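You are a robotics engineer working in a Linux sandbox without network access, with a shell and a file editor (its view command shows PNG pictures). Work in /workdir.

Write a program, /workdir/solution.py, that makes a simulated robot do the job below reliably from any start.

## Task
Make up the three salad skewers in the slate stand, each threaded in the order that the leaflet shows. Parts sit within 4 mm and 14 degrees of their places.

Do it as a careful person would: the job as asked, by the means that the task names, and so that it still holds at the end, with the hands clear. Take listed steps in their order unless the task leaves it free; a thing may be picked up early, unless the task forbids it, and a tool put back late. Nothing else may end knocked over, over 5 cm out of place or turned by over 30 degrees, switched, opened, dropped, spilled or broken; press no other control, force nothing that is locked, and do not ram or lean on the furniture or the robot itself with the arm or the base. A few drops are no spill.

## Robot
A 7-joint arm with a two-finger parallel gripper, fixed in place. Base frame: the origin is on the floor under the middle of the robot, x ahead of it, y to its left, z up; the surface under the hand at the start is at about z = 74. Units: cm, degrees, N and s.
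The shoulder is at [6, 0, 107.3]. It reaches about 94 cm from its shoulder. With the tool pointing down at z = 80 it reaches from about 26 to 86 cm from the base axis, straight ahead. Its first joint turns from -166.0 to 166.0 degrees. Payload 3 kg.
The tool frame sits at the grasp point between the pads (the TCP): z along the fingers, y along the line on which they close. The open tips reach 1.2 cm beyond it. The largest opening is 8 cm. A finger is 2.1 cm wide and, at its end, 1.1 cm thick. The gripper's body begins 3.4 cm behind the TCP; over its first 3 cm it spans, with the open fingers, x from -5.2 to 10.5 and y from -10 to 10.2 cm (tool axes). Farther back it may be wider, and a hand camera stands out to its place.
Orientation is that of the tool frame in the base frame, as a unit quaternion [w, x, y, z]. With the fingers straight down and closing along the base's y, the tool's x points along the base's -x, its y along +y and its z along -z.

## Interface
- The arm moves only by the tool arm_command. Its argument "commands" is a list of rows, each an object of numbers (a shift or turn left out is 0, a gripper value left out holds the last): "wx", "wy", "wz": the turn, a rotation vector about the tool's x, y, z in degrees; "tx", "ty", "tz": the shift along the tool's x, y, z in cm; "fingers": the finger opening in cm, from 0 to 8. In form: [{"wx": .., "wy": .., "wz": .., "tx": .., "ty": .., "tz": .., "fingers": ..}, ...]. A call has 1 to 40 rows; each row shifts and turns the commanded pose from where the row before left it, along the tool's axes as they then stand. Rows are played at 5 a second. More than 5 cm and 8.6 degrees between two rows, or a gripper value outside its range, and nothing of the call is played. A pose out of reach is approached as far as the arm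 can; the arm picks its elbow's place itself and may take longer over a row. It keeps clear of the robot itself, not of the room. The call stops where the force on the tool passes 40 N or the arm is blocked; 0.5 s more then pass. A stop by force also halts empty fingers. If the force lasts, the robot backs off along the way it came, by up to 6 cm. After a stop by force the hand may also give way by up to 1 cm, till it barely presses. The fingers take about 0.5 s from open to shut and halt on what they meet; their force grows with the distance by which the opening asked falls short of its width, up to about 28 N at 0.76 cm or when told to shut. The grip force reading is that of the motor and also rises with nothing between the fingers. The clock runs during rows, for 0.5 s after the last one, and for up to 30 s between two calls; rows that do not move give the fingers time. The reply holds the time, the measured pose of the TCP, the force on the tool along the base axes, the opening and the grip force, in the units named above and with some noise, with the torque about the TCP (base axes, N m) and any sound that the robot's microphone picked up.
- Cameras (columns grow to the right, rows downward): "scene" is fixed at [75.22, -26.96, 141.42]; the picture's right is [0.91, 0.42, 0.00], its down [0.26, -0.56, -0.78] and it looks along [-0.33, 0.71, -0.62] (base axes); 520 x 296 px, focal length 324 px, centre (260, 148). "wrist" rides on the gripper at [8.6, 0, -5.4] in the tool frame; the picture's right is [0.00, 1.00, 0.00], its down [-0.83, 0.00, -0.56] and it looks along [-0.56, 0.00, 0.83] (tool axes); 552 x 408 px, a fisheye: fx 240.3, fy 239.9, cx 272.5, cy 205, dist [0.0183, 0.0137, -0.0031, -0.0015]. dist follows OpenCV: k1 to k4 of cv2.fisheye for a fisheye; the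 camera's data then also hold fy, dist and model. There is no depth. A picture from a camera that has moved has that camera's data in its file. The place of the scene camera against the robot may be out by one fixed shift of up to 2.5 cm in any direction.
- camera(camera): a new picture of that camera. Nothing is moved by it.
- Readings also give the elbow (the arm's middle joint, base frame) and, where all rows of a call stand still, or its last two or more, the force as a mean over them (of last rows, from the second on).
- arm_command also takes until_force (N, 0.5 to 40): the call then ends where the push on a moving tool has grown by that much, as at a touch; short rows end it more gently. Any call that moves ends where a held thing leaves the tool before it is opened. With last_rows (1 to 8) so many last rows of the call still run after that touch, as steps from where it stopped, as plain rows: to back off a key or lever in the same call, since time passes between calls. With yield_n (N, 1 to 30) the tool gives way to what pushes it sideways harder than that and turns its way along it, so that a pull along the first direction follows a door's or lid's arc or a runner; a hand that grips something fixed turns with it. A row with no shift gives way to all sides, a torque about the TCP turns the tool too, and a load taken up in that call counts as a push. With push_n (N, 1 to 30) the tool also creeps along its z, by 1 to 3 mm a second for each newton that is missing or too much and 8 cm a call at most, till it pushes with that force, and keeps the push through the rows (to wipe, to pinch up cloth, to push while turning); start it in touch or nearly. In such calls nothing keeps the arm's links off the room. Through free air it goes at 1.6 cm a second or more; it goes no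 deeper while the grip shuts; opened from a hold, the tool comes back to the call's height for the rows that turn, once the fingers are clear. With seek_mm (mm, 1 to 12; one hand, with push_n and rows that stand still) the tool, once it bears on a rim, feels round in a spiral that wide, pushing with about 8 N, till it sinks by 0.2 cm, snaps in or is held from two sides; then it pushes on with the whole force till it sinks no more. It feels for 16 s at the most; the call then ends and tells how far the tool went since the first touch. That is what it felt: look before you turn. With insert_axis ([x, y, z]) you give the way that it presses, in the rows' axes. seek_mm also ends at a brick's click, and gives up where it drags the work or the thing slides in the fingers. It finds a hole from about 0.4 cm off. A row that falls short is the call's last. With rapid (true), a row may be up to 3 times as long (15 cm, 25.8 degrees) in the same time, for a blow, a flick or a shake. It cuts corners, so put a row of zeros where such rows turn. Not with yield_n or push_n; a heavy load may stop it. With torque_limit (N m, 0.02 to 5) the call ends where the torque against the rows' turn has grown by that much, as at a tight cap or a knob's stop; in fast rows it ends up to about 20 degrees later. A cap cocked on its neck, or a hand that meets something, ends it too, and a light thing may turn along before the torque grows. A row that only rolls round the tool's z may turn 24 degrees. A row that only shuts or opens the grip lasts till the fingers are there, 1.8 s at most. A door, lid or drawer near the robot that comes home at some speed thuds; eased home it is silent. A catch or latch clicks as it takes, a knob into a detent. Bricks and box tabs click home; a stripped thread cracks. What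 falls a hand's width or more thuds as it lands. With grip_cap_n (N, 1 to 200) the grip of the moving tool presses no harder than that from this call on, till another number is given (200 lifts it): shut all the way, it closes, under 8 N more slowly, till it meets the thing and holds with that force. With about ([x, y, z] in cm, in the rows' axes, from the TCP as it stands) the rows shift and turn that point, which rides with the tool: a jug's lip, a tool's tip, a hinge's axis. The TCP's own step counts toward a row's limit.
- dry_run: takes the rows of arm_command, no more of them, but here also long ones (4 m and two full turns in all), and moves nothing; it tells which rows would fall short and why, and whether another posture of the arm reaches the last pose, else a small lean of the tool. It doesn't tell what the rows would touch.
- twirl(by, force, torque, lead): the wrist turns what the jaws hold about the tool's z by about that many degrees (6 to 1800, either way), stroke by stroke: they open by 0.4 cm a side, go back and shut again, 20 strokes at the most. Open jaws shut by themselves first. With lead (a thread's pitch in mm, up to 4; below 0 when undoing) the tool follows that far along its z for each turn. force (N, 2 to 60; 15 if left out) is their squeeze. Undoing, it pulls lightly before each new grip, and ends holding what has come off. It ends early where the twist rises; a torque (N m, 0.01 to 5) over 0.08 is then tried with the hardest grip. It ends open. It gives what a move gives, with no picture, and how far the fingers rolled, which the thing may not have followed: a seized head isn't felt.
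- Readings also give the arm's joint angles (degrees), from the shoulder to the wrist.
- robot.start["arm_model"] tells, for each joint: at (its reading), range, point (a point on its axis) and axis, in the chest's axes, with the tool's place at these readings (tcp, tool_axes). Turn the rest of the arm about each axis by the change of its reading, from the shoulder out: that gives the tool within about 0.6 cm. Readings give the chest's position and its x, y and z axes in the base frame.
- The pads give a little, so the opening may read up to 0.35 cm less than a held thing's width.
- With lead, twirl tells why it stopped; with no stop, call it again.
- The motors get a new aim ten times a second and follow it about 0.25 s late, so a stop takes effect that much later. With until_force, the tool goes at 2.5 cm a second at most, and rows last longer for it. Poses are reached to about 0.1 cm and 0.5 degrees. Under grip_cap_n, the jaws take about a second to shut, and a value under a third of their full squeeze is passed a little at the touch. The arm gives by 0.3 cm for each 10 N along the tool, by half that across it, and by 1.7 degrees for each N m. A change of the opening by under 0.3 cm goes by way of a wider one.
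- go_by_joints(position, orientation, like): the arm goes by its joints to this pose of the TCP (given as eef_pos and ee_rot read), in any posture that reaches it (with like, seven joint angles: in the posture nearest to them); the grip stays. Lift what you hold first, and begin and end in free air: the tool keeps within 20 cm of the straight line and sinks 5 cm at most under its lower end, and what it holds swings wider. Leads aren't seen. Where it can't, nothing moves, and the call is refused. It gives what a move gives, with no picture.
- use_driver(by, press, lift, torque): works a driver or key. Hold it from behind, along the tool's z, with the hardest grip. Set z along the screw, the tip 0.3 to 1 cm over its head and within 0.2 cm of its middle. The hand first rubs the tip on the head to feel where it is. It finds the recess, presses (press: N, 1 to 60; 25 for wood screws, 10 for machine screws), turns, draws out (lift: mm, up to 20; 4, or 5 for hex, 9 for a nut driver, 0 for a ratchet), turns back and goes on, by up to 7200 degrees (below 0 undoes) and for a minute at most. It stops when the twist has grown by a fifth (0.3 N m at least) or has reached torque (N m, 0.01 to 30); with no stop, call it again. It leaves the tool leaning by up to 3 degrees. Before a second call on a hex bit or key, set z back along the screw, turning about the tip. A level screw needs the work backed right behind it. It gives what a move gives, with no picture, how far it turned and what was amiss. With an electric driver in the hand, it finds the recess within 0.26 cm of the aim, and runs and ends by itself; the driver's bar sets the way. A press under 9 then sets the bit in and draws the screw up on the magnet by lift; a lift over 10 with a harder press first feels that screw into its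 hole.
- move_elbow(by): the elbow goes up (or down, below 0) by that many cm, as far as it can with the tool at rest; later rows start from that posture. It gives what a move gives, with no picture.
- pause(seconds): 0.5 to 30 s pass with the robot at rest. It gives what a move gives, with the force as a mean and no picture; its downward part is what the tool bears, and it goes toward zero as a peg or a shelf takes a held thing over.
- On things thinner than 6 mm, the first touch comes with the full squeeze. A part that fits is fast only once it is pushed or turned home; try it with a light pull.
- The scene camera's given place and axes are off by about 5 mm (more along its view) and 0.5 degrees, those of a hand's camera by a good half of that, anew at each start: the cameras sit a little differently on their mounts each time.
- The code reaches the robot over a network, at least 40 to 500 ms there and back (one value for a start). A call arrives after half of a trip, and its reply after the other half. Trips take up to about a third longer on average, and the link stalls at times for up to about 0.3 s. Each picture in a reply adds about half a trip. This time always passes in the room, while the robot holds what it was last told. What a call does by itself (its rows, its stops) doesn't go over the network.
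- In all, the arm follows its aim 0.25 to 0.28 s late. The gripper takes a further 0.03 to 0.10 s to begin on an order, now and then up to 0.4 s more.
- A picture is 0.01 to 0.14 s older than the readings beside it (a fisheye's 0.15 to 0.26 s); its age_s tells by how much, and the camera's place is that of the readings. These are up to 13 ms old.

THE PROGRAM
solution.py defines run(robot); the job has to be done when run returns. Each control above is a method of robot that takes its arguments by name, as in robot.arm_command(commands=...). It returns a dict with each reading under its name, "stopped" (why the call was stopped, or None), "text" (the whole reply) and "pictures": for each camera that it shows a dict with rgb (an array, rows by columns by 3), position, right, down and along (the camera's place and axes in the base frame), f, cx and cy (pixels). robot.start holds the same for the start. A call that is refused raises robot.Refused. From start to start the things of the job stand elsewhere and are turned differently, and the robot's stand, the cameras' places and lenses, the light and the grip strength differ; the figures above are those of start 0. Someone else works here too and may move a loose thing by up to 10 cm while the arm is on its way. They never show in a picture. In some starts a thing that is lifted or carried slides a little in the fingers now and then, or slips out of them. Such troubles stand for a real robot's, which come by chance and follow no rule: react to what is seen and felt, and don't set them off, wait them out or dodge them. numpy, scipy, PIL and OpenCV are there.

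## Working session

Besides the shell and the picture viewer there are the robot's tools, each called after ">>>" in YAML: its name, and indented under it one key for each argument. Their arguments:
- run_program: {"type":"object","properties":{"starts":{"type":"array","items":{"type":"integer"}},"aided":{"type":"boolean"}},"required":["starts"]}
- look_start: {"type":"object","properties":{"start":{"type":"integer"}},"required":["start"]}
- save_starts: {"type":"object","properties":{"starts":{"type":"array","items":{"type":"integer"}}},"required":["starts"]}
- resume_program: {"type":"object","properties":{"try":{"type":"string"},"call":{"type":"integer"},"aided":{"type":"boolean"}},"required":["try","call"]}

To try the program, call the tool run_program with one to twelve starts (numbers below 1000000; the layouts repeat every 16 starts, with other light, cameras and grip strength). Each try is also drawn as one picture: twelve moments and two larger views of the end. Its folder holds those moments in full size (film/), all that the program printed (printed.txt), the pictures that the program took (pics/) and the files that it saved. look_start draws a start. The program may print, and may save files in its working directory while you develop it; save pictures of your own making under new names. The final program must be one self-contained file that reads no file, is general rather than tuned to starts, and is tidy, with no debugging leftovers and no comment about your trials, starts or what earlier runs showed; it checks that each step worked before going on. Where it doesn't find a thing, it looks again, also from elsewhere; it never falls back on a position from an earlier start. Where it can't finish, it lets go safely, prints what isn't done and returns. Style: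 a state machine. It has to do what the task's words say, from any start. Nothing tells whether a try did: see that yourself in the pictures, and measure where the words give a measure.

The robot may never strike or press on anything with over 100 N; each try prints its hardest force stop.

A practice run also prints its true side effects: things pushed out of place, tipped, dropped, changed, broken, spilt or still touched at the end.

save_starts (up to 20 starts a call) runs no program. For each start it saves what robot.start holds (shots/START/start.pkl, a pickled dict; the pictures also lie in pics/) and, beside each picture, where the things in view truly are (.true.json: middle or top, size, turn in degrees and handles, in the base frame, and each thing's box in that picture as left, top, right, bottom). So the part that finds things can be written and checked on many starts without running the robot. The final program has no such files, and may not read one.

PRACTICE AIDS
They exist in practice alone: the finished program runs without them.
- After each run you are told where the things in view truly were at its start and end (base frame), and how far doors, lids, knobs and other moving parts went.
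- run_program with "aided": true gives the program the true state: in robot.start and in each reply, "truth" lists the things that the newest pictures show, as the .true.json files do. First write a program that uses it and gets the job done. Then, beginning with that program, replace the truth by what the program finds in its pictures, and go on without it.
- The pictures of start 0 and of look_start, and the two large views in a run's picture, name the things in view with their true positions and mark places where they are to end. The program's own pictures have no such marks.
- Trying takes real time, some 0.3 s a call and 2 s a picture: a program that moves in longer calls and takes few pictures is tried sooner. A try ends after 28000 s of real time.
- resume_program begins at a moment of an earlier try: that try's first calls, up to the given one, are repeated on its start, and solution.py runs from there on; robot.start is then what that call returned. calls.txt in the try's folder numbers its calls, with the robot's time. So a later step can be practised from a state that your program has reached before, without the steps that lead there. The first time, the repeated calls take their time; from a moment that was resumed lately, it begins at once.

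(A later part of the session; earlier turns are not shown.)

```bash
cd /workdir && cat src/c_survey.py src/d_fine.py
```

```text
# ---------------------------------------------------------------- board, holder and leaflet

def find_rectangle(views, guess, yaw, leeway, size, lean=90.0, dark=False):
    """The middle, yaw and edge contrast (0 to 1) of a light or dark rectangle at the height of guess."""
    half = np.array(size[:2]) / 2
    marks = np.linspace(-0.85, 0.85, 7)
    rim = np.array([[s, m] for s in (-1, 1) for m in marks] + [[m, s] for s in (-1, 1) for m in marks])
    outward = np.trunc(rim)
    greys = [view.rgb.mean(-1) for view in views]

    def brightness(points):
        return np.ma.array([view.sample(points, grey) for view, grey in zip(views, greys)],
                           mask=[~view.shows(points) for view in views])

    def score(poses, fineness):
        middle = np.c_[poses[:, :2], np.full(len(poses), guess[2])][:, None]
        right = heading(poses[:, 2])[:, None]
        up = heading(poses[:, 2] + 90)[:, None] * np.sin(np.radians(lean)) + UP * np.cos(np.radians(lean))
        inner, outer = (brightness(middle + flat[:, :1] * right + flat[:, 1:] * up)
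                        for flat in (rim * half + side * outward * max(0.8 * fineness, 0.2) for side in (-1, 1)))
        in_each_view = np.tanh((inner - outer) / 30).mean(0).filled(0)
        without_glare = np.tanh((inner.min(0) - outer.min(0)) / 30).filled(0)
        return (in_each_view + without_glare).mean(1) / (-2 if dark else 2)

    (x, y, yaw), contrast = best_on_grid(score, [*guess[:2], yaw], leeway, (1.0, 1.0, 55 / norm(half)))
    return np.array([x, y, guess[2]]), yaw, contrast


def find_block(views, guess, yaw, leeway, size):
    top, yaw, contrast = find_rectangle(views, at_height(guess, COUNTER_Z + size[2]), yaw, leeway, size)
    return Block(top, yaw, size) if contrast > 0.4 else None


def find_leaflet(views, guess, yaw):
    """The leaflet and the room behind it, found by its black panel."""
    panel, yaw, contrast = find_rectangle(views, at_height(guess, PANEL_Z), yaw, (13, 13, 30), PANEL_SIZE,
                                          LEAFLET_LEAN, dark=True)
    if contrast < 0.6:
        return None
    right = heading(yaw)
    up = turn(-LEAFLET_LEAN * right) @ UP
    back = np.cross(up, right)
    middle = panel - PANEL_PLACE[0] * right - PANEL_PLACE[1] * up + 12 * back
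    return Solid(middle, np.array([right, back, up]).T, np.array([LEAFLET_SIZE[0], 24, LEAFLET_SIZE[1]]) / 2)


# ---------------------------------------------------------------- pieces

@dataclass(frozen=True)
class Kind:
    shape: str
    radius: float
    height: float
    end_radius: float
    hues: tuple = None

    def tint(self, view):
        """How much each pixel has the colour of this kind, from 0 to 1."""
        h, s, v = view.hsv
        if self.hues is None:
            around = cv2.morphologyEx(v, cv2.MORPH_CLOSE, np.ones((71, 71), np.uint8))
            dark = np.maximum(ramp(v, 70, 50), ramp(v / (around + 1), 0.66, 0.5))
            green = ramp((view.rgb[..., 1] - view.rgb[..., 0]) / (v + 10), 0.02, 0.12)
            return dark * (1 - green) * ramp(s * v, 45, 30)
        low, high, pale = self.hues
        low, high = low - 12 * view.clipped[..., 1], high + 5 * view.clipped[..., 0]
        pale = pale * (1 - 0.45 * ramp(v, 190, 250))            # glare washes colours out
        tint = ramp(np.minimum(h - low, high - h), -1.5, 1.5) * ramp(s, 0.7 * pale, 1.3 * pale) * ramp(s * v, 4, 15)
        enclosed = np.zeros(tint.shape, np.uint8)               # an overexposed top has the colour of its rim
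        for pixels in blobs(tint > 0.5, 10):
            if np.ptp(pixels, axis=0).max() < 90:
                cv2.fillConvexPoly(enclosed, cv2.convexHull(pixels), 1)
        return np.maximum(tint, enclosed * view.clipped[..., 1])


KINDS = {
    "cucumber": Kind("disc", 1.7, 1.4, 1.7, (68, 150, 0.14)),
    "carrot": Kind("disc", 1.3, 1.3, 1.3, (17, 37, 0.42)),
    "cheese": Kind("cube", 1.0, 2.0, 1.0, (39, 58, 0.3)),
    "tomato": Kind("ball", 1.3, 2.3, 0.6, (-20, 16, 0.42)),
    "olive": Kind("ball", 0.95, 2.1, 0.5),
}


def floor_height(points, platforms, inset=0.0):
    """The height of the counter, or of the block that stands there."""
    return np.max([np.where(block.outside(points) < -inset, block.top[2], COUNTER_Z) for block in platforms], 0)


def spot_pieces(views, middle, yaw, half, platforms, screens):
    """Name, place and score of each piece that the views agree on, in a rectangle on the counter."""
    cell, names = 0.25, tuple(KINDS)
    u, v = grid(span(half[0], cell), span(half[1], cell))
    ground = at_height(middle, 0) + u * heading(yaw) + v * heading(yaw + 90)
    floors = floor_height(ground, platforms)
    tints = [np.stack([view.tint(name) for name in names], -1) for view in views]
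    scores = np.zeros(ground.shape[:2] + (len(names),))
    for floor in np.unique(floors):
        points, where = ground + (floor + 1.0) * UP, floors == floor
        total, count = 0.0, 0.0
        for view, tint in zip(views, tints):
            seen = view.shows(points) & (view.origin[2] - floor > 0.4 * norm(points - view.origin))
            for screen in screens:
                seen &= ~screen.hides(points, view.origin)
            total = total + seen[..., None] * view.sample(points, tint).reshape(scores.shape)
            count = count + seen[..., None]
        agreed = (total / np.maximum(count, 1)) ** 2 * (count >= min(2, len(views)))
        for k, name in enumerate(names):
            r = norm(np.dstack(grid(span(4, cell), span(4, cell)))) - KINDS[name].radius
            core, rim, around = (ring / ring.sum() for ring in (r < -0.15, (r > 0.3) & (r < 0.8), (r > 1.0) & (r < 1.8)))
            scores[where, k] = cv2.filter2D(agreed[..., k], -1, core - (rim + around) / 2)[where]
    found = []
    while scores.max() > 0.45:
        row, col, k = np.unravel_index(scores.argmax(), scores.shape)
        found.append((names[k], ground[row, col] + (floors[row, col] + 1.0) * UP, scores[row, col, k]))
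        scores[norm(ground - ground[row, col]) < KINDS[names[k]].radius + 1.0] = 0
    return found


# ---------------------------------------------------------------- the exact lie of a piece

EDGE_RAYS = 60


@dataclass(eq=False)
class Piece:
    """A piece of food; the last column of axes runs along its bore."""
    name: str
    middle: np.ndarray
    axes: np.ndarray = field(default_factory=lambda: np.eye(3))
    doubt: float = 0.0              # that it is there at all, from 0 to 1
    tries: int = 0

    @property
    def kind(self):
        return KINDS[self.name]

    @property
    def bore(self):
        return self.axes[:, 2] * (1 if self.axes[2, 2] >= 0 else -1)

    @property
    def tilt(self):
        return float(np.degrees(np.arccos(min(self.bore[2], 1.0))))

    def surface(self):
        return self.middle + surface_points(self.kind) @ self.axes.T

    def width(self, direction):
        return np.ptp(direction @ self.surface().T, axis=-1)

    def solid(self):
        kind = self.kind
        return Solid(self.middle, self.axes, np.array([kind.radius, kind.radius, kind.height / 2]))

    def distance(self, points):
        q = (points - self.middle) @ self.axes
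        radius = norm(surface_points(self.kind)[:, :2]).max()
        d = np.stack([norm(q[..., :2]) - radius, np.abs(q[..., 2]) - self.kind.height / 2], -1)
        return norm(np.maximum(d, 0)) + np.minimum(d.max(-1), 0)

    def balls(self):
        return np.r_[self.middle, norm(surface_points(self.kind)).max()][None]

    def changed(self, by):
        return replace(self, middle=self.middle + by[:3], axes=turn(by[3:]) @ self.axes)


@functools.lru_cache
def surface_points(kind):
    if kind.shape == "cube":
        return np.array(list(itertools.product((-1, 1), repeat=3))) * kind.radius
    levels = np.array([-1, 1] if kind.shape == "disc" else [-1, -0.8, -0.55, -0.28, 0, 0.28, 0.55, 0.8, 1])
    radii = np.sqrt(kind.radius ** 2 - (kind.radius ** 2 - kind.end_radius ** 2) * levels ** 2)
    return np.vstack([r * heading(np.arange(0, 360, 15.0)) + level * kind.height / 2 * UP
                      for r, level in zip(radii, levels)])


def upright_pitch(axis):
    """The pitch of the hand at which a line with this direction in the tool frame is upright."""
    return wrap(np.degrees(np.arctan2(axis[..., 0], axis[..., 2])), 180)


def axes_along(bore):
    side = unit(np.cross(bore, [0.62, 0.78, 0.09]))
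    return np.stack([side, np.cross(bore, side), bore], -1)


def outside_outline(view, piece, pixels):
    """How many pixels each of these pixels lies outside the piece's outline in a view."""
    corners = view.project(piece.surface())
    corners = corners[cv2.convexHull(corners.astype(np.float32), returnPoints=False)[:, 0]]
    sides = unit(np.roll(corners, -1, 0) - corners)
    normals = np.c_[sides[:, 1], -sides[:, 0]]
    return (pixels @ normals.T - (corners * normals).sum(1)).max(1)


def edge_pixels(view, piece, leeway):
    """The piece's edge as the view shows it, within so many cm of the outline that is expected."""
    middle = view.project(piece.middle)
    per_cm = view.focal[0] / norm(piece.middle - view.origin)
    radii = np.arange(0, (1.8 * piece.kind.radius + leeway) * per_cm + 6, 0.5)
    rays = heading(np.arange(EDGE_RAYS) * 360.0 / EDGE_RAYS)[:, None, :2]
    pixels = middle + rays * radii[:, None]
    tint = read_pixels(view.tint(piece.name), pixels)
    colour = np.log(read_pixels(view.rgb, pixels) + 25)
    step = norm(ndimage.gaussian_filter1d(colour, 1.2, axis=1, order=1))
    inner, outer = (ndimage.uniform_filter1d(np.roll(tint, shift, 1), 5, axis=1) for shift in (5, -5))
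    near = np.abs(outside_outline(view, piece, pixels.reshape(-1, 2))).reshape(tint.shape) < leeway * per_cm
    strength = step * inner * (1 - 0.85 * outer) * near
    peak = strength.argmax(1)
    weights = (np.abs(np.arange(len(radii)) - peak[:, None]) <= 3) * step ** 2
    found = middle + rays[:, 0] * ((weights @ radii) / (weights.sum(1) + 1e-12))[:, None]
    return found[(strength.max(1) > 0.03) & view.shows_pixels(found)]


def bore_contrast(view, mouths, normals):
    """How much darker than all around it a view is at places where a bore may open."""
    ring = heading(np.arange(0, 360, 30.0))
    marks = np.vstack([0.38 * ring, 0.11 * ring[::2]])
    shade = np.log(view.sample(mouths[..., None, :] + marks @ np.swapaxes(axes_along(normals), -1, -2), view.hsv[2]) + 8)
    return shade[..., :12].reshape(shade.shape[:-1] + (4, 3)).mean(-1).min(-1) - shade[..., 12:].mean(-1)


def facing_end(view, piece):
    """The mouth of the bore that is turned to the camera, its direction, and how squarely it is."""
    facing = piece.bore @ unit(view.origin - piece.middle)
    normal = piece.bore * np.sign(facing)
    return piece.middle + normal * piece.kind.height / 2, normal, abs(facing)


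def bore_pixel(view, piece, leeway=0.35):
    """Where the bore's mouth shows, or None."""
    mouth, normal, facing = facing_end(view, piece)
    if facing < 0.25:
        return None
    u, v = grid(span(leeway, 0.035), span(leeway, 0.035))
    points = mouth + np.concatenate([u, v], -1) @ axes_along(normal)[:, :2].T
    contrast = bore_contrast(view, points, normal)
    if contrast.max() < 0.08:
        return None
    weights = np.maximum(contrast - 0.6 * contrast.max(), 0)
    return view.project(np.tensordot(weights, points, 2) / weights.sum())


def fitted(piece, views, edges, mouths, trust):
    """The piece moved to match edges and mouths; trust is how far each of its six values may be off."""
    def errors(x):
        moved = piece.changed(x * trust)
        parts = [outside_outline(view, moved, edge) / 1.2 for view, edge in zip(views, edges)]
        parts += [np.tile(view.project(facing_end(view, moved)[0]) - uv, 4) / 0.8
                  for view, uv in zip(views, mouths) if uv is not None]
        return np.concatenate(parts + [x])

    trust = np.asarray(trust, float)
    fit = least_squares(errors, np.zeros(6), loss="cauchy", max_nfev=30, ftol=1e-4)
    return piece.changed(fit.x * trust), fit.cost


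def likely_bore(views, piece):
    """The direction from a round piece's middle in which the views show a mouth most plainly."""
    k = np.arange(3000) + 0.5
    z = 1 - 2 * k / len(k)
    normals = heading(137.508 * k) * np.sqrt(1 - z * z)[:, None] + z[:, None] * UP
    scores = 0.0
    for view in views:
        facing = normals @ unit(view.origin - piece.middle)
        ends = normals * np.sign(facing)[:, None]
        contrast = bore_contrast(view, piece.middle + ends * piece.kind.height / 2, ends)
        scores = scores + np.clip(contrast - 0.1, -0.1, 0.5) * ramp(np.abs(facing), 0.15, 0.4)
    return normals[scores.argmax()]


def outline_match(view, piece, edge, within=1.6):
    """The share of a piece's outline along which the view shows its edge, within so many pixels."""
    return (np.abs(outside_outline(view, piece, edge)) < within).sum() / EDGE_RAYS


def bore_evidence(views, piece):
    """From below 0 (views that face the bore show none) to 1 for each view that shows it plainly."""
    total = 0.0
    for view in views:
        mouth, normal, facing = facing_end(view, piece)
        if facing > 0.2:
            total += (np.clip(bore_contrast(view, mouth, normal), 0, 0.3) - 0.05) * 4 * ramp(facing, 0.2, 0.5)
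    return total


def best_fit(views, starts, edges, trust, with_bore=False):
    results = []
    for start in starts:
        mouths = [bore_pixel(view, start) if with_bore else None for view in views]
        piece, cost = fitted(start, views, edges, mouths, trust)
        results.append((cost - (15 * bore_evidence(views, piece) if with_bore else 0), piece))
    return min(results, key=lambda result: result[0])[1]


def measure_upright(views, name, place, with_bore=True):
    """The piece near a place, if it stands with its bore upright; else None."""
    trust = (1, 1, 0.5, 0.01, 0.01, 45)
    starts = [Piece(name, place, turn(yaw * UP)) for yaw in ((0, 30, 60) if name == "cheese" else (0,))]
    piece = best_fit(views, starts, [edge_pixels(view, starts[0], 1.0) for view in views], trust)
    edges = [edge_pixels(view, piece, 0.35) for view in views]
    piece = best_fit(views, [piece], edges, trust, with_bore)
    match = np.mean([outline_match(view, piece, edge) for view, edge in zip(views, edges)])
    if not with_bore:
        LOG("top match", float(match))
        return piece if match > 0.4 else None
    return piece if match > 0.62 and bore_evidence(views, piece) > 0.6 * len(views) else None


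def measure_tilted(views, name, place):
    """The piece near a place, however it lies; None if the views show no such piece."""
    trust = (1, 1, 0.5, 45, 45, 45)
    flat = [turn(yaw * UP) for yaw in ((0, 30, 60) if name == "cheese" else (0,))]
    leaning = [turn(tilt * heading(yaw)) for tilt, yaws in ((90, range(0, 180, 45)), (40, range(0, 360, 90)))
               for yaw in yaws]
    edges = [edge_pixels(view, Piece(name, place), 1.3) for view in views]
    piece = best_fit(views, [Piece(name, place, axes) for axes in flat + leaning], edges, trust)
    edges = [edge_pixels(view, piece, 0.35) for view in views]
    piece = best_fit(views, [piece], edges, trust)
    if name == "cheese":
        guesses = [np.roll(piece.axes, k, 1) for k in range(3)]
    else:
        guesses = [piece.axes, axes_along(likely_bore(views, piece))]
    piece = best_fit(views, [Piece(name, piece.middle, axes) for axes in guesses], edges, trust, with_bore=True)
    match = np.mean([outline_match(view, piece, edge) for view, edge in zip(views, edges)])
    return piece if match > 0.55 else None


def measure_held(view, piece):
    """A held piece, which may have slid along its bore, as a view in the tool's frame shows it; or None."""
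    origin, level = np.zeros(3), turn(upright_pitch(piece.bore) * np.eye(3)[1])
    view, piece = view.relative_to(origin, level), moved(piece, origin, level.T)
    slid = [replace(piece, middle=piece.middle + slide * UP) for slide in np.arange(-0.1, 1.25, 0.1)]
    piece = max(slid, key=lambda guess: coverage(view, guess, 0.95) + outline_match(view, guess, edge_pixels(view, guess, 0.3)))
    piece, _ = fitted(piece, [view], [edge_pixels(view, piece, 0.3)], [bore_pixel(view, piece)], (0, 0.3, 0.3, 0, 0, 2))
    return moved(piece, origin, level) if coverage(view, piece) > 0.4 else None


def coverage(view, piece, scale=0.7):
    """The share of the view's pixels inside a piece's outline that have its colour."""
    points = piece.middle + scale * (piece.surface() - piece.middle)
    return float(view.sample(points, view.tint(piece.name)).mean())


def measure_cube(view, seat):
    """A threaded cube, from the four edges of its top face in a view from above."""
    def score(values, _):
        normals = heading(bearing(seat.axes[:, 0]) + values[:, 2:] + np.arange(0, 360, 90.0))[:, None]
        tops = seat.middle + np.insert(values[:, None, None, :2], 2, seat.kind.height / 2, -1)
        edges = tops + seat.kind.radius * normals + span(0.8, 0.1)[:, None, None] * np.cross(UP, normals)
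        inner, outer = (np.log(view.sample(edges + out * normals) + 25) for out in (-0.09, 0.09))
        tint = view.sample(edges - 0.15 * normals, view.tint(seat.name))
        return (np.tanh(norm(inner - outer) / 0.3) * (0.3 + 0.7 * tint)).mean((1, 2))

    (x, y, twist), _ = best_on_grid(score, (0, 0, 0), (0.4, 0.4, 45), (0.08, 0.08, 5), rivals=3)
    return seat.changed(np.array([x, y, 0, 0, 0, twist]))


# ---------------------------------------------------------------- skewers

@dataclass(eq=False)
class Skewer:
    """The first column of axes runs across the flat handle, the last from the handle to the tip."""
    middle: np.ndarray
    axes: np.ndarray

    @classmethod
    def between(cls, foot, tip, flat):
        up = unit(tip - foot)
        flat = unit(flat - up * (flat @ up))
        return cls((foot + tip) / 2, np.stack([flat, np.cross(up, flat), up], -1))

    @classmethod
    def standing(cls, place, flat):
        return cls.between(at_height(place, FOOT_Z), at_height(place, TIP_Z), flat)

    def point(self, from_foot):
        return self.middle + (from_foot - SKEWER_LENGTH / 2) * self.axes[:, 2]

    @property
    def foot(self):
        return self.point(0.0)

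    @property
    def tip(self):
        return self.point(SKEWER_LENGTH)

    def solid(self):
        return Solid(self.middle, self.axes, np.array([0.3, 0.3, SKEWER_LENGTH / 2]))

    def balls(self):
        """The room that it needs when carried, also if it slides down in the fingers."""
        return np.array([np.r_[self.point(length), 0.7] for length in np.arange(-1.5, SKEWER_LENGTH)])


def rod_likeness(strip, radius):
    """For each pixel: how much an upright bar around it differs from both sides and has an edge on each."""
    def beside(image, shift):
        return np.roll(image, -shift, 1), np.roll(image, shift, 1)

    differs = np.minimum(*(norm(strip - side) for side in beside(strip, radius + 8)))
    edge = np.tanh(norm(ndimage.gaussian_filter(strip, (1.5, 1.5, 0), order=(0, 1, 0))) / 1.5)
    edged = np.mean(beside(edge, radius), 0) - np.mean(beside(edge, radius + 8), 0)
    return (ndimage.uniform_filter1d(np.tanh(differs / 20), 2 * radius + 1, axis=1) + edged) / 2


def rod_offsets(view, skewer, bare_from, screens):
    """A direction across the view, and how far that way the rod's foot and tip lie; None if no rod shows."""
    cell = 0.025
    side = unit(np.cross(skewer.axes[:, 2], view.origin - skewer.tip))
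    lengths = np.arange(bare_from, SKEWER_LENGTH - 0.7, 0.1)
    line = skewer.point(lengths[:, None])
    seen = view.shows(line)
    for screen in screens:
        seen &= ~screen.hides(line, view.origin)
    if seen.sum() < 10:
        return None
    across = span(1.8, cell)
    strip = view.sample(line[seen, None] + across[:, None] * side, smooth=True)
    bar = rod_likeness(strip, round(ROD_RADIUS / cell))
    foot, tip = grid(span(0.6, 0.05), span(1.2, cell))
    columns = (foot + (tip - foot) * lengths[seen] / SKEWER_LENGTH - across[0]) / cell
    scores = ndimage.map_coordinates(bar, np.broadcast_arrays(np.arange(len(bar)), columns), order=1).mean(-1)
    scores = scores - np.median(scores) - 0.25 * foot[..., 0] ** 2
    if scores.max() < 0.15:
        return None
    weights = np.maximum(scores - 0.9 * scores.max(), 0)[..., None]
    return side, np.array([(weights * end).sum() for end in (foot, tip)]) / weights.sum()


def measure_skewer(views, skewer, bare_from, screens):
    """A standing skewer as two views from different sides show it; None if one of them doesn't."""
    for _ in range(2):
        found = [rod_offsets(view, skewer, bare_from, hiding) for view, hiding in zip(views, screens)]
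        if any(f is None for f in found):
            return None
        sides, offsets = (np.array(column) for column in zip(*found))
        foot, tip = np.c_[np.linalg.lstsq(sides[:, :2], offsets, rcond=None)[0].T, np.zeros(2)]
        skewer = Skewer.between(skewer.foot + foot, skewer.tip + tip, skewer.axes[:, 0])
    return skewer


def skewer_through(views, skewer, stack):
    """A skewer with little bare rod, from the place of its top piece; None if that doesn't tell."""
    top = len(stack) > 2 and measure_upright(views, stack[-1].name, stack[-1].middle, with_bore=False)
    if not top or norm(top.middle - stack[-1].middle) > 0.8:
        return None
    return Skewer.between(skewer.foot, skewer.foot + SKEWER_LENGTH * unit(top.middle - skewer.foot), skewer.axes[:, 0])


def measure_held_skewer(view, skewer):
    """A held skewer as a view in the tool's frame shows it; None if it doesn't."""
    found = rod_offsets(view, skewer, 0.5, ())
    if not found:
        return None
    side, offsets = found
    return replace(skewer, middle=skewer.middle + offsets.mean() * side)
```

```bash
cd /workdir && cat src/e_arm.py src/f_plan.py
```

```text
# ---------------------------------------------------------------- poses, reach and clearance
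# A pose is (x, y, z, yaw, pitch): the fingers point down, the hand camera looks towards yaw,
# and pitch leans the fingers that way. Arrays of poses have one pose in a row.

SHOULDER = np.array([6.0, 0.0, 107.3])
UPPER_ARM, FOREARM = 32.7, 39.3
WRIST_BACK, WRIST_ASIDE = 20.7, 8.8
NEAREST, REACH, FULL_STRETCH = 24.0, 70.5, 72.0     # from the shoulder to the wrist
YAW_RANGE = (-95.0, 185.0)          # counted from the direction in which the arm points
CLEAR_Z = COUNTER_Z + 30.0          # at which the hand is above all things
CAMERA_PLACE = np.array([8.6, 0.0, -5.4])
CAMERA_SIGHT = unit([-0.56, 0.0, 0.83])

BODY_BALLS = np.array(                                                  # x, y, z and radius in the tool frame
    [(0, y, -7.5, 5.3) for y in (-5.7, 5.7)] + [(0, y, -6.7, 3.3) for y in (-1.5, 0, 1.5)]      # housing
    + [(x, y, -4.4, 1.0) for x in (-1.2, 1.2) for y in (-9, -1.5, 0, 1.5, 9)]                   # its face
    + [(x, 0, z, 1.8) for x in (4, 6.3, 8.8) for z in (-5.6, -8.0)]                             # camera
    + [(-3.6, y, z, 1.8) for y in (-0.7, 0.7) for z in (-5.4, -7.5)]                            # box on its back
    + [(x, -7.5, -13, 2.6) for x in (-1.3, 1.3)] + [(0, 8.5, -11.3, 2.0)]                       # handle and plug
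    + [(0, 0, z, 4.7) for z in (-12, -16, -20)])                                                # last link


def pose(position, yaw, pitch=0.0):
    position = np.asarray(position, float)
    angles = [np.broadcast_to(a, position.shape[:-1])[..., None] for a in (yaw, pitch)]
    return np.concatenate([position, *angles], -1)


def raised(poses, height):
    return poses + height * np.eye(5)[2]


def tool_axes(yaw, pitch):
    yaw, pitch = np.broadcast_arrays(np.asarray(yaw, float), np.radians(pitch))
    y = heading(yaw + 90)
    z = heading(yaw) * np.sin(pitch)[..., None] - UP * np.cos(pitch)[..., None]
    return np.stack([np.cross(y, z), y, z], -1)


def pose_with(point, target, yaw, pitch):
    """The poses that bring a point of the tool frame to a target."""
    offset = (tool_axes(yaw, pitch) @ np.asarray(point, float)[..., None])[..., 0]
    return unwound(pose(target - offset, yaw, pitch))


def azimuth(poses):
    return np.degrees(np.arctan2(poses[..., 1] - SHOULDER[1], poses[..., 0] - SHOULDER[0]))


def unwound(poses):
    """The same poses, with the yaw at which the last joint is nearest the middle of its range."""
    middle = azimuth(poses) + np.mean(YAW_RANGE)
    return pose(poses[..., :3], middle + wrap(poses[..., 3] - middle), poses[..., 4])


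def wrist_of(poses):
    """The wrist's place, and the forearm's dip below the level, with the elbow up."""
    z = tool_axes(poses[..., 3], poses[..., 4])[..., 2]
    flange = poses[..., :3] - WRIST_BACK * z
    inward = -heading(azimuth(flange))
    wrist = flange + WRIST_ASIDE * unit(inward - z * (inward * z).sum(-1, keepdims=True))
    length = norm(wrist - SHOULDER)
    cosine = (FOREARM ** 2 + length ** 2 - UPPER_ARM ** 2) / (2 * FOREARM * length)
    dip = np.arccos(np.clip(cosine, -1, 1)) + np.arcsin((SHOULDER - wrist)[..., 2] / length)
    return wrist, np.degrees(dip) + 12


def stretch(poses):
    return norm(wrist_of(poses)[0] - SHOULDER)


def wrist_bend(poses):
    """The angle by which the hand points further down than the forearm; the wrist can flip over near 0."""
    wrist, dip = wrist_of(poses)
    z = tool_axes(poses[..., 3], poses[..., 4])[..., 2]
    return np.degrees(np.arctan2(-z[..., 2], (z * heading(azimuth(wrist))).sum(-1))) - dip


def reachable(poses):
    length, turned = stretch(poses), poses[..., 3] - azimuth(poses)
    return ((length > NEAREST) & (length < FULL_STRETCH) & (wrist_bend(poses) > 3)
            & (turned > YAW_RANGE[0]) & (turned < YAW_RANGE[1]))


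def within_reach(poses, slack=1.5):
    """The same poses, moved in or out if they are at or beyond an end of the arm's reach."""
    length = stretch(poses)
    excess = length - np.clip(length, NEAREST + slack, REACH - slack)
    return pose(poses[..., :3] - 1.05 * excess[..., None] * heading(azimuth(poses)), poses[..., 3], poses[..., 4])


def looking_at(target, yaw, pitch, distance):
    return within_reach(pose_with(CAMERA_PLACE + distance * CAMERA_SIGHT, target, yaw, pitch))


def finger_points(*openings):
    """Points on the fingers, as balls without a radius; each opening may be an array."""
    thickness = {1.2: 1.1, 0.0: 1.6, -1.0: 2.1, -2.3: 2.65}
    shut = np.array([(x, side * out * thick, z, 0.0) for side in (-1, 1) for x in (-1.05, 0, 1.05)
                     for z, thick in thickness.items() for out in (0.001, 1)])
    apart = np.sign(shut) * [0, 0.5, 0, 0]
    return np.concatenate([shut + apart * np.asarray(opening)[..., None, None] for opening in openings], -2)


def ball_clearance(centres, radii, solids, floor=COUNTER_Z):
    room = centres[..., 2] - floor - radii
    low, high = centres.reshape(-1, 3).min(0), centres.reshape(-1, 3).max(0)
    for solid in solids:
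        if solid.distance((low + high) / 2) < norm(high - low) / 2 + np.max(radii) + 3:
            room = np.minimum(room, solid.distance(centres) - radii)
    return room.min(-1)


def tool_clearance(poses, balls, solids, floor=COUNTER_Z):
    """The least distance from balls (x, y, z, radius) of the tool frame to the floor and the solids."""
    centres = poses[:, None, :3] + balls[..., :3] @ tool_axes(poses[:, 3], poses[:, 4]).transpose(0, 2, 1)
    return ball_clearance(centres, balls[..., 3], solids, floor)


def forearm_balls(poses):
    """Centres for the wrist and the forearm's shell on its left; both swing round the hand as the elbow drifts."""
    z = tool_axes(poses[:, 3], poses[:, 4])[..., 2]
    wrist, dip = wrist_of(poses)
    flange, dip = poses[:, :3] - WRIST_BACK * z, np.radians(dip)[:, None]
    inward = unit(wrist - flange)
    root = wrist + 24 * (UP * np.sin(dip) - heading(azimuth(wrist)) * np.cos(dip))
    lean = np.arcsin((z * heading(azimuth(wrist) + 90)).sum(-1, keepdims=True))
    centres = []
    for swing in 0.8 * lean + np.radians([-25, 0, 25])[:, None, None]:
        offset = inward * np.cos(swing) + np.cross(z, inward) * np.sin(swing)
        for left, back in itertools.product((0, 5, 10), (0, 0.25, 0.5)):
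            centres.append((1 - back) * (flange + WRIST_ASIDE * offset + left * np.cross(z, offset)) + back * root)
    return np.stack(centres, 1)


def body_clearance(poses, solids):
    """The same as tool_clearance for the gripper's body, the camera, the wrist and the forearm."""
    return np.minimum(tool_clearance(poses, BODY_BALLS, solids), ball_clearance(forearm_balls(poses), 5.3, solids))


def poses_between(a, b, step, turn_step):
    """Poses from a (left out) to b; the first and the last step are short."""
    n = int(np.ceil(max(norm((b - a)[:3]) / step, norm((b - a)[3:]) / turn_step, 1e-6)))
    shares = np.r_[0.5, np.ones(n - 1), 0.5] if n > 1 else np.ones(1)
    return a + (b - a) * (np.cumsum(shares) / shares.sum())[:, None]


# ---------------------------------------------------------------- the robot

class Trouble(Exception):
    """A step did not work out."""


class Arm:
    def __init__(self, robot):
        self.robot = robot
        self.mount = np.zeros(6)
        self.read(robot.start)

    def read(self, reply):
        w, x, y, z = reply["ee_rot"]
        self.position = np.array(reply["eef_pos"], float)
        self.axes = Rotation.from_quat([x, y, z, w]).as_matrix()
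        self.gap = reply["finger_gap"]
        self.joints = np.array(reply["joint angles"], float)
        expected = azimuth(self.position) - self.joints[6]
        yaw = expected + wrap(bearing(self.axes[:, 1]) - 90 - expected)
        pitch = np.degrees(np.arctan2(self.axes[:, 2] @ heading(yaw), -self.axes[2, 2]))
        self.pose = pose(self.position, yaw, pitch)

    def play(self, rows, **options):
        """Play rows; gives the reason if they were stopped."""
        for first in range(0, len(rows), 40):
            reply = self.robot.arm_command(commands=rows[first:first + 40], **options)
            self.read(reply)
            if reply["stopped"]:
                return reply["stopped"]
        return None

    def rows_along(self, way, step=4.6, turn_step=8.0):
        rows, position, axes = [], self.position, self.axes
        for a, b in zip([self.pose, *way], way):
            for p in poses_between(a, b, step, turn_step):
                next_axes = tool_axes(p[3], p[4])
                spin = np.degrees(Rotation.from_matrix(axes.T @ next_axes).as_rotvec())
                spin *= min(1.0, 1.06 * turn_step / (norm(spin) + 1e-9))
                values = np.r_[(p[:3] - position) @ axes, spin]
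                rows.append(dict(zip(("tx", "ty", "tz", "wx", "wy", "wz"), map(float, values))))
                position, axes = p[:3], axes @ turn(spin)
        return rows

    def follow(self, way, step=4.6, opening=None):
        rows = self.rows_along(way, step) + [{"tx": 0.0}] * 2
        if opening is not None:
            rows[0]["fingers"] = float(opening)
        stopped = self.play(rows)
        if stopped:
            raise Trouble(f"a move was stopped: {stopped}")
        if norm((self.pose - way[-1]) / [1.5, 1.5, 1.5, 3, 3]) > 1:
            raise Trouble("a move fell short")

    def can_follow(self, way):
        return "would fall short" not in self.robot.dry_run(commands=self.rows_along(way, 15.0, 25.0)[:40])

    def shift(self, by, step=2.0, **options):
        """Go straight without turning; gives the reason if it was stopped."""
        n = int(np.ceil(norm(by) / step + 1e-6))
        row = dict(zip(("tx", "ty", "tz"), map(float, by @ self.axes / n)))
        return self.play([row] * n, **options)

    def rise(self, z):
        """Go straight up to a height, as far as the arm can."""
        if self.position[2] < z:
            self.shift((z - self.position[2]) * UP)

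    def raise_elbow(self):
        """Bring the elbow back on top if it has swung aside."""
        if abs(self.joints[2]) > 25:
            with contextlib.suppress(self.robot.Refused):
                self.read(self.robot.move_elbow(by=20))

    def untwist(self):
        """Take up the plain posture, high over the counter, if the wrist or the shoulder has flipped over."""
        if max(abs(self.joints[2]), abs(self.joints[4])) > 100:
            self.rise(CLEAR_Z)
            yaw = float(azimuth(self.pose))
            x, y, z, w = Rotation.from_matrix(tool_axes(yaw, 0.0)).as_quat().tolist()
            self.read(self.robot.go_by_joints(position=at_height(SHOULDER + 42 * heading(yaw), CLEAR_Z).tolist(),
                                              orientation=[w, x, y, z], like=[yaw, -15, 0, 140, 0, 55, 0]))

    def place(self, point):
        """Where a point of the tool frame is now."""
        return self.position + self.axes @ point

    def in_world(self, thing):
        return moved(thing, self.position, self.axes)

    def in_hand(self, thing):
        """A thing in the tool frame, centred between the fingers."""
        middle = (thing.middle - self.position) @ self.axes
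        return replace(thing, middle=middle * [1, 0, 1], axes=self.axes.T @ thing.axes)

    def trim(self, target, point=np.zeros(3), within=0.05):
        """Bring a point of the tool frame exactly to a target close by."""
        for _ in range(7):
            error = target - self.place(point)
            if norm(error[:2]) < within and abs(error[2]) < 2 * within:
                return
            if self.shift(error, 0.5):
                raise Trouble("the hand met something")

    def grip(self, opening, force=200):
        self.play([{"fingers": float(opening)}, {"tx": 0.0}, {"tx": 0.0}], grip_cap_n=force)

    def look(self):
        return View(self.robot.camera(camera="wrist")["pictures"]["wrist"], self.mount, self.gap)


# ---------------------------------------------------------------- what is known of the counter

class Scene:
    def __init__(self):
        self.stand = self.board = self.holder = self.leaflet = None
        self.spare = []                     # skewers in the holder
        self.planted = [None] * 3           # skewers in the stand, from the left
        self.stacks = [[], [], []]          # the pieces on each of them
        self.approved = [False] * 3         # whether each was seen to be complete and upright
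        self.loose = []                     # pieces that lie about
        self.bumps = []                     # poses on the way to which the hand met something

    def is_mapped(self):
        return all((self.stand, self.board, self.holder, self.leaflet))

    def socket(self, index):
        return replace(self.stand, top=self.stand.point((index - 1) * SOCKET_PITCH))

    def seat(self, index, name):
        """Where the next piece comes to rest on a skewer."""
        length = HANDLE_LENGTH + sum(piece.kind.height for piece in self.stacks[index]) + KINDS[name].height / 2
        return Piece(name, self.planted[index].point(length), turn(self.stand.yaw * UP))

    def twist(self, piece):
        """By how much a threaded piece is turned from square to the stand."""
        return wrap(bearing(piece.axes[:, 0]) - self.stand.yaw, 90)

    def is_cramped(self, piece):
        """Whether the skewers, once they stand, leave the hand little room at a loose piece."""
        return replace(self.stand, size=(2 * SOCKET_PITCH, 0.0)).outside(piece.middle) < 9.0

    def platforms(self):
        return self.board, self.stand, self.holder

    def screens(self):
        """What can hide a piece that lies about."""
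        blocks = [block.solid(0.3) for block in (self.stand, self.holder) if block]
        stacked = [piece.solid() for stack in self.stacks for piece in stack]
        return blocks + stacked + ([self.leaflet] if self.leaflet else [])

    def wanted(self):
        """How many pieces of each kind are still to be threaded."""
        return collections.Counter(layer[index] for index, stack in enumerate(self.stacks) for layer in LAYERS[len(stack):])

    def likely(self):
        """The loose pieces that are plainly there, and as many doubtful ones as are still wanted."""
        wanted = self.wanted()
        for piece in sorted(self.loose, key=lambda piece: piece.doubt):
            if piece.doubt < (0.42 if wanted[piece.name] > 0 else 0.2):
                wanted[piece.name] -= 1
                yield piece

    def lacking(self):
        return self.wanted() - collections.Counter(piece.name for piece in self.likely())

    def things(self, without=None):
        """All that stands on the counter but the board."""
        rods = [skewer.solid() for skewer in self.spare + self.planted if skewer and skewer is not without]
        return self.screens() + rods + [piece for piece in self.likely() if piece is not without]

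    def solids(self, without=None):
        return self.things(without) + ([self.board.solid(np.array([0.25, 0.25, 0.0]))] if self.board else [])

    def shyness(self, poses):
        """The cost of poses for being like one on the way to which the hand met something."""
        return sum(12 * ramp(norm((poses - bump) / [1, 1, 1, 25, 25]), 1.2, 0.2) for bump in self.bumps)

    def note(self, seen, target):
        """Take in what a close look at a target shows around it; the stand's reflection looks like an olive."""
        unconfirmed = [old for old in self.loose if old is not target]
        for piece in seen:
            same = [old for old in self.loose if old.name == piece.name and norm(old.middle - piece.middle) < 1.5]
            mirrored = piece.name == "olive" and min(self.stand.outside(piece.middle), self.holder.outside(piece.middle)) < 4
            if not same and not mirrored and not is_perched(piece) and piece.doubt < 0.4:
                self.loose.append(replace(piece, tries=1))
            for old in same[:1]:
                if old in unconfirmed and old.doubt > 0 and piece.doubt < 0.3:
                    old.middle = piece.middle
            unconfirmed = [old for old in unconfirmed if old not in same]
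        for old in unconfirmed:
            if norm(old.middle - target.middle) < 4 and old.doubt > 0.2:
                old.doubt += 0.1

    def make_room(self, piece):
        """Correct the rough places of neighbours that seem to overlap a measured piece."""
        for other in self.loose:
            apart, least = at_height(other.middle - piece.middle, 0), other.kind.radius + piece.kind.radius
            if other is not piece and norm(apart) < least:
                other.middle = other.middle + unit(apart) * (least - norm(apart))

    def rested(self, piece):
        """Where a measured piece is if it doesn't reach into what it lies on."""
        points = piece.surface()
        return piece.middle + np.clip((floor_height(points, self.platforms(), 0.3) - points[:, 2]).max(), 0, 0.3) * UP

    def spot(self, views, middle, half, perched=False):
        """The pieces that the views show on the counter and the board; if perched, also on the stand and the holder."""
        platforms = self.platforms() if perched else [self.board]
        found = spot_pieces(views, middle, self.stand.yaw, half, platforms, self.screens())
        return [Piece(name, place, doubt=1 - score) for name, place, score in found]


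def is_perched(piece):
    """Whether a piece lies on the stand or the holder."""
    return piece.middle[2] > COUNTER_Z + STAND_SIZE[2]


# ---------------------------------------------------------------- plans

YAWS = np.arange(0, 360, 15.0)
PITCHES = np.arange(-50, 31, 5.0)   # at which the fingertips reach the counter before the body does
THREADING_PITCH = (-26.0, 6.0)      # at which the camera sees both the held piece's bore and the rod
RIGHTS_ITSELF = 14.0                # a piece that is set down leaning by no more than this
PINCH_TURNS = 26.0                  # a cube that is askew to the pads by no more than this


def route(here, goal, solids, load):
    """Up, across and down, as low as is clear; None if there is no such way."""
    for z in np.arange(max(here[2], goal[2]), 114, 2.0):
        a, b = (within_reach(raised(p, z - p[2]), 0) for p in (here, goal))
        line = np.linspace(a, b, 9)
        direct = np.allclose(within_reach(line, 0), line, atol=0.2) and wrist_bend(line).min() > 2
        way = [a, b] if direct else [a, *within_reach(pose(line[::2, :3], line[::2, 3]), 4), b]
        path = np.vstack([way[0], *(poses_between(p, q, 1.5, 6) for p, q in zip(way, way[1:]))])
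        if min(body_clearance(path, solids).min(), tool_clearance(path, load, solids).min()) > 1.2:
            return [p for p, q in zip(way + [goal], [here] + way) if norm(p - q) > 0.01] or [goal]
    return None


def strain(poses, here, solids):
    """The cost of poses for long turns, tight room and a stretched arm; infinite where they are no good."""
    room, length = body_clearance(poses, solids), stretch(poses)
    cost = (np.abs(poses[:, 3] - here[3]) / 200 + 2 * ramp(room, 2.0, 0.3) + 60 * ramp(room, 0.3, -0.1)
            + ramp(wrist_bend(poses), 15, 3) + ramp(length, REACH - 3, REACH) + 8 * ramp(length, REACH, FULL_STRETCH))
    return np.where(reachable(poses) & (room > -0.1), cost, np.inf)


def ranked(poses, costs, count=8):
    """The indices of the cheapest poses that differ from each other."""
    costs, best = costs.copy(), []
    while len(best) < count and len(costs) and np.isfinite(costs.min()):
        best.append(costs.argmin())
        costs[norm((poses - poses[best[-1]]) / [3, 3, 3, 10, 4]) < 1] = np.inf
    return best


def lookouts(scene, here, target, taken):
    """Poses for a close look at a target, best first, from other sides than the views taken."""
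    poses = np.vstack([looking_at(target, YAWS, pitch, distance)
                       for pitch, distance in ((20, 15), (5, 13), (-10, 15), (-25, 15), (20, 24), (0, 26), (-20, 26))])
    axes = tool_axes(poses[:, 3], poses[:, 4])
    eyes = poses[:, :3] + axes @ CAMERA_PLACE
    sight = unit(target - eyes)
    steepness = 0.78 if len(taken) < 2 else 0.62
    cost = strain(poses, here, scene.solids()) + norm(target - eyes) / 4 + 10 * np.abs(sight[:, 2] + steepness)
    if taken:
        sides = np.array([bearing(target - view.origin) for view in taken])
        apart = np.abs(wrap(np.degrees(np.arctan2(sight[:, 1], sight[:, 0]))[:, None] - sides)).min(1)
        cost += np.where(apart < 90, ((90 - apart) / 30) ** 2, (apart - 90) / 20)
    hidden = [any(screen.hides(target - 0.7 * UP, eye) for screen in scene.screens()) for eye in eyes]
    clear = (tool_clearance(poses, finger_points(8), scene.solids()) > 1.5) & (body_clearance(poses, scene.solids()) > 1.5)
    seen_at = (sight[:, None] @ axes)[:, 0]
    off_centre = np.degrees(norm(seen_at - CAMERA_SIGHT))
    cost[~clear | (seen_at[:, 0] < -0.68) | (off_centre > 28)] = np.inf
    return poses[ranked(poses, cost + off_centre / 15 + 10 * np.array(hidden))]


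@dataclass
class Grasp:
    pose: np.ndarray
    opening: float
    put_pitch: float        # at which the piece is set down first; NaN if it can go straight to its skewer
    square: bool            # if not, the piece will turn between the fingers


def fingertip_drop(pitch):
    """How far the fingertips reach below the TCP."""
    return 1.2 * np.cos(np.radians(pitch)) + 1.05 * np.abs(np.sin(np.radians(pitch)))


def grasp_yaws(piece):
    """Yaws for a grasp, and by how much the fingers are then askew to the piece's flat faces."""
    yaws = np.arange(0, 360, 5.0)
    if piece.kind.shape == "cube":
        return bearing(piece.axes[:, np.abs(piece.axes[2]).argmin()]) + yaws, np.abs(wrap(yaws, 90))
    if piece.tilt < 8:
        return yaws, 0 * yaws
    return bearing(piece.bore) + yaws, np.abs(wrap(yaws, 90)) * (piece.kind.shape == "disc")


def grasps(scene, here, piece):
    """Ways to take a piece, best first: to thread it, to set it upright, or only to get it into the open."""
    kind = piece.kind
    has_flanks = kind.shape == "cube" or (kind.shape == "disc" and piece.tilt < 8)
    deepest = 0.65 + kind.height / 2 if has_flanks else 1.0
    yaws, askews = grasp_yaws(piece)
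    side, play, pitch, x, z = combinations(np.flatnonzero(askews <= 30), (1.2, 0.6), PITCHES, span(0.6, 0.2),
                                           np.arange(0, deepest + 0.01, 0.1))
    yaw, askew, width = yaws[side], askews[side], piece.width(heading(yaws + 90))[side]
    place = np.stack([x, 0 * x, z], -1)
    poses = pose_with(place, piece.middle, yaw, pitch)
    bore = piece.bore @ tool_axes(yaw, pitch)
    put = np.clip(upright_pitch(bore), PITCHES[0], PITCHES[-1])
    down = tool_axes(yaw, put)[:, 2]
    lean = np.degrees(np.arccos(np.minimum(np.abs((down * bore).sum(1)), 1)))
    fall = fingertip_drop(put) + 0.1 - kind.height / 2 + (down * place).sum(1)
    square = (askew == 0) & (width < 2 * kind.radius + 0.25)
    direct = square & (piece.tilt < 8) & (pitch > THREADING_PITCH[0]) & (pitch < THREADING_PITCH[1])
    rights = square & (lean < RIGHTS_ITSELF)
    put = np.select([direct, rights], [np.nan, put], pitch)
    cost = np.select([direct, rights], [np.abs(pitch + 5) / 15, 8 + lean / 3 + 8 * np.maximum(fall, 0)],
                     24 + np.abs(pitch) / 15 + askew / 3 + 6 * ~square)
    cost += 2 * (z + np.abs(x) - play) + 6 * np.maximum(z - 1, 0) + 6 * np.maximum(np.abs(x) - 0.4, 0)
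    cost += np.abs(poses[:, 3] - here[3]) / 200
    cost += scene.shyness(poses)
    usable = reachable(poses) & (poses[:, 2] - fingertip_drop(pitch) > piece.surface()[:, 2].min() - 0.1)

    things, solids = scene.things(without=piece), scene.solids(without=piece)
    totals = np.full(len(cost), np.inf)
    order = np.flatnonzero(usable)[cost[usable].argsort()]
    for first in range(0, len(order), 500):
        part = order[first:first + 500]
        if cost[part[0]] > totals.min() + 1:
            break
        fingers = finger_points(width[part], width[part] + play[part])
        free = tool_clearance(poses[part], fingers, solids) > 0.12
        if free.any():
            part, aside = part[free], tool_clearance(poses[part[free]], fingers[free], things, floor=0.0)
            totals[part] = cost[part] + 5 * ramp(aside, 1.0, 0.1) + strain(poses[part], here, solids)
    return [Grasp(poses[i], width[i] + play[i], put[i], square[i]) for i in ranked(poses, totals)]


def resting_poses(scene, here, held, pitch):
    """Poses that set a held piece down on an open part of the board, best first."""
    u, v, yaw = combinations(span(10, 2.5), span(10, 2.5), YAWS)
    spots = scene.board.point(u[:, None], v[:, None])
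    piece = moved(held, np.zeros(3), tool_axes(0.0, pitch))
    poses = pose_with(held.middle, spots, yaw, pitch)
    poses[:, 2] = scene.board.top[2] + max(-piece.surface()[:, 2].min(), fingertip_drop(pitch) + 0.05)
    room = ball_clearance(spots[:, None] + UP, 0.0, scene.things(), floor=0.0)
    cost = (strain(poses, here, scene.solids()) + 6 * ramp(room, 7, 2) + ramp(scene.board.outside(spots), -8, -4)
            + np.abs(norm((spots - SHOULDER)[:, :2]) - 55) / 6)
    cost[tool_clearance(poses, finger_points(2, 6), scene.things(), floor=0.0) < 1.0] = np.inf
    if piece.tilt > RIGHTS_ITSELF:          # it will still lie, so there must be room to tip it up afterwards
        tipping = [pose_with(0.6 * UP, spots + UP, yaw + bearing(piece.bore) + side, steep)
                   for side in (0, 180) for steep in PITCHES[[0, -1]]]
        cost += np.min([strain(grips, here, scene.solids()) for grips in tipping], 0).clip(max=20)
    return poses[ranked(poses, cost)]


def threading_depth(scene, level, seat):
    """How far a piece can be led down from the pose at which its lower face is level with the tip."""
    depths = np.arange(seat.kind.height + 0.8, TIP_Z - seat.middle[2] + seat.kind.height / 2 - 0.3, 0.1)
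    clear = body_clearance(np.array([raised(level, -depth) for depth in depths]), scene.solids()) > 0.3
    return depths[max(np.cumprod(clear).sum() - 1, 0)]


def squaring_poses(scene, here, cube):
    """Poses, best first, in which the hand leans so far that it reaches past the rod to a threaded cube."""
    twist = scene.twist(cube)
    aim = scene.stand.yaw + (twist / 2 if abs(twist) > PINCH_TURNS else 0)
    yaw, pitch, short = combinations(aim + np.arange(0, 360, 90), np.arange(-80, 61, 2.5), np.linspace(0, 1, 5))
    place = cube.middle - (short * np.sign(pitch))[:, None] * heading(yaw) + (fingertip_drop(pitch) - 0.7)[:, None] * UP
    poses = unwound(pose(place, yaw, pitch))
    room = np.min([body_clearance(raised(poses, height), scene.solids()) for height in range(10)], 0)
    length, turned = stretch(poses), poses[:, 3] - azimuth(poses)
    usable = (room > 0.1) & (length > NEAREST) & (length < REACH) & (turned > YAW_RANGE[0]) & (turned < YAW_RANGE[1])
    cost = (2 * short + 4 * ramp(room, 1.2, 0.1) + np.abs(pitch) / 30 + np.maximum(10 - wrist_bend(poses), 0) / 8
            + np.abs(poses[:, 3] - here[3]) / 200)
    return poses[ranked(poses, np.where(usable, cost + scene.shyness(poses), np.inf))]
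```

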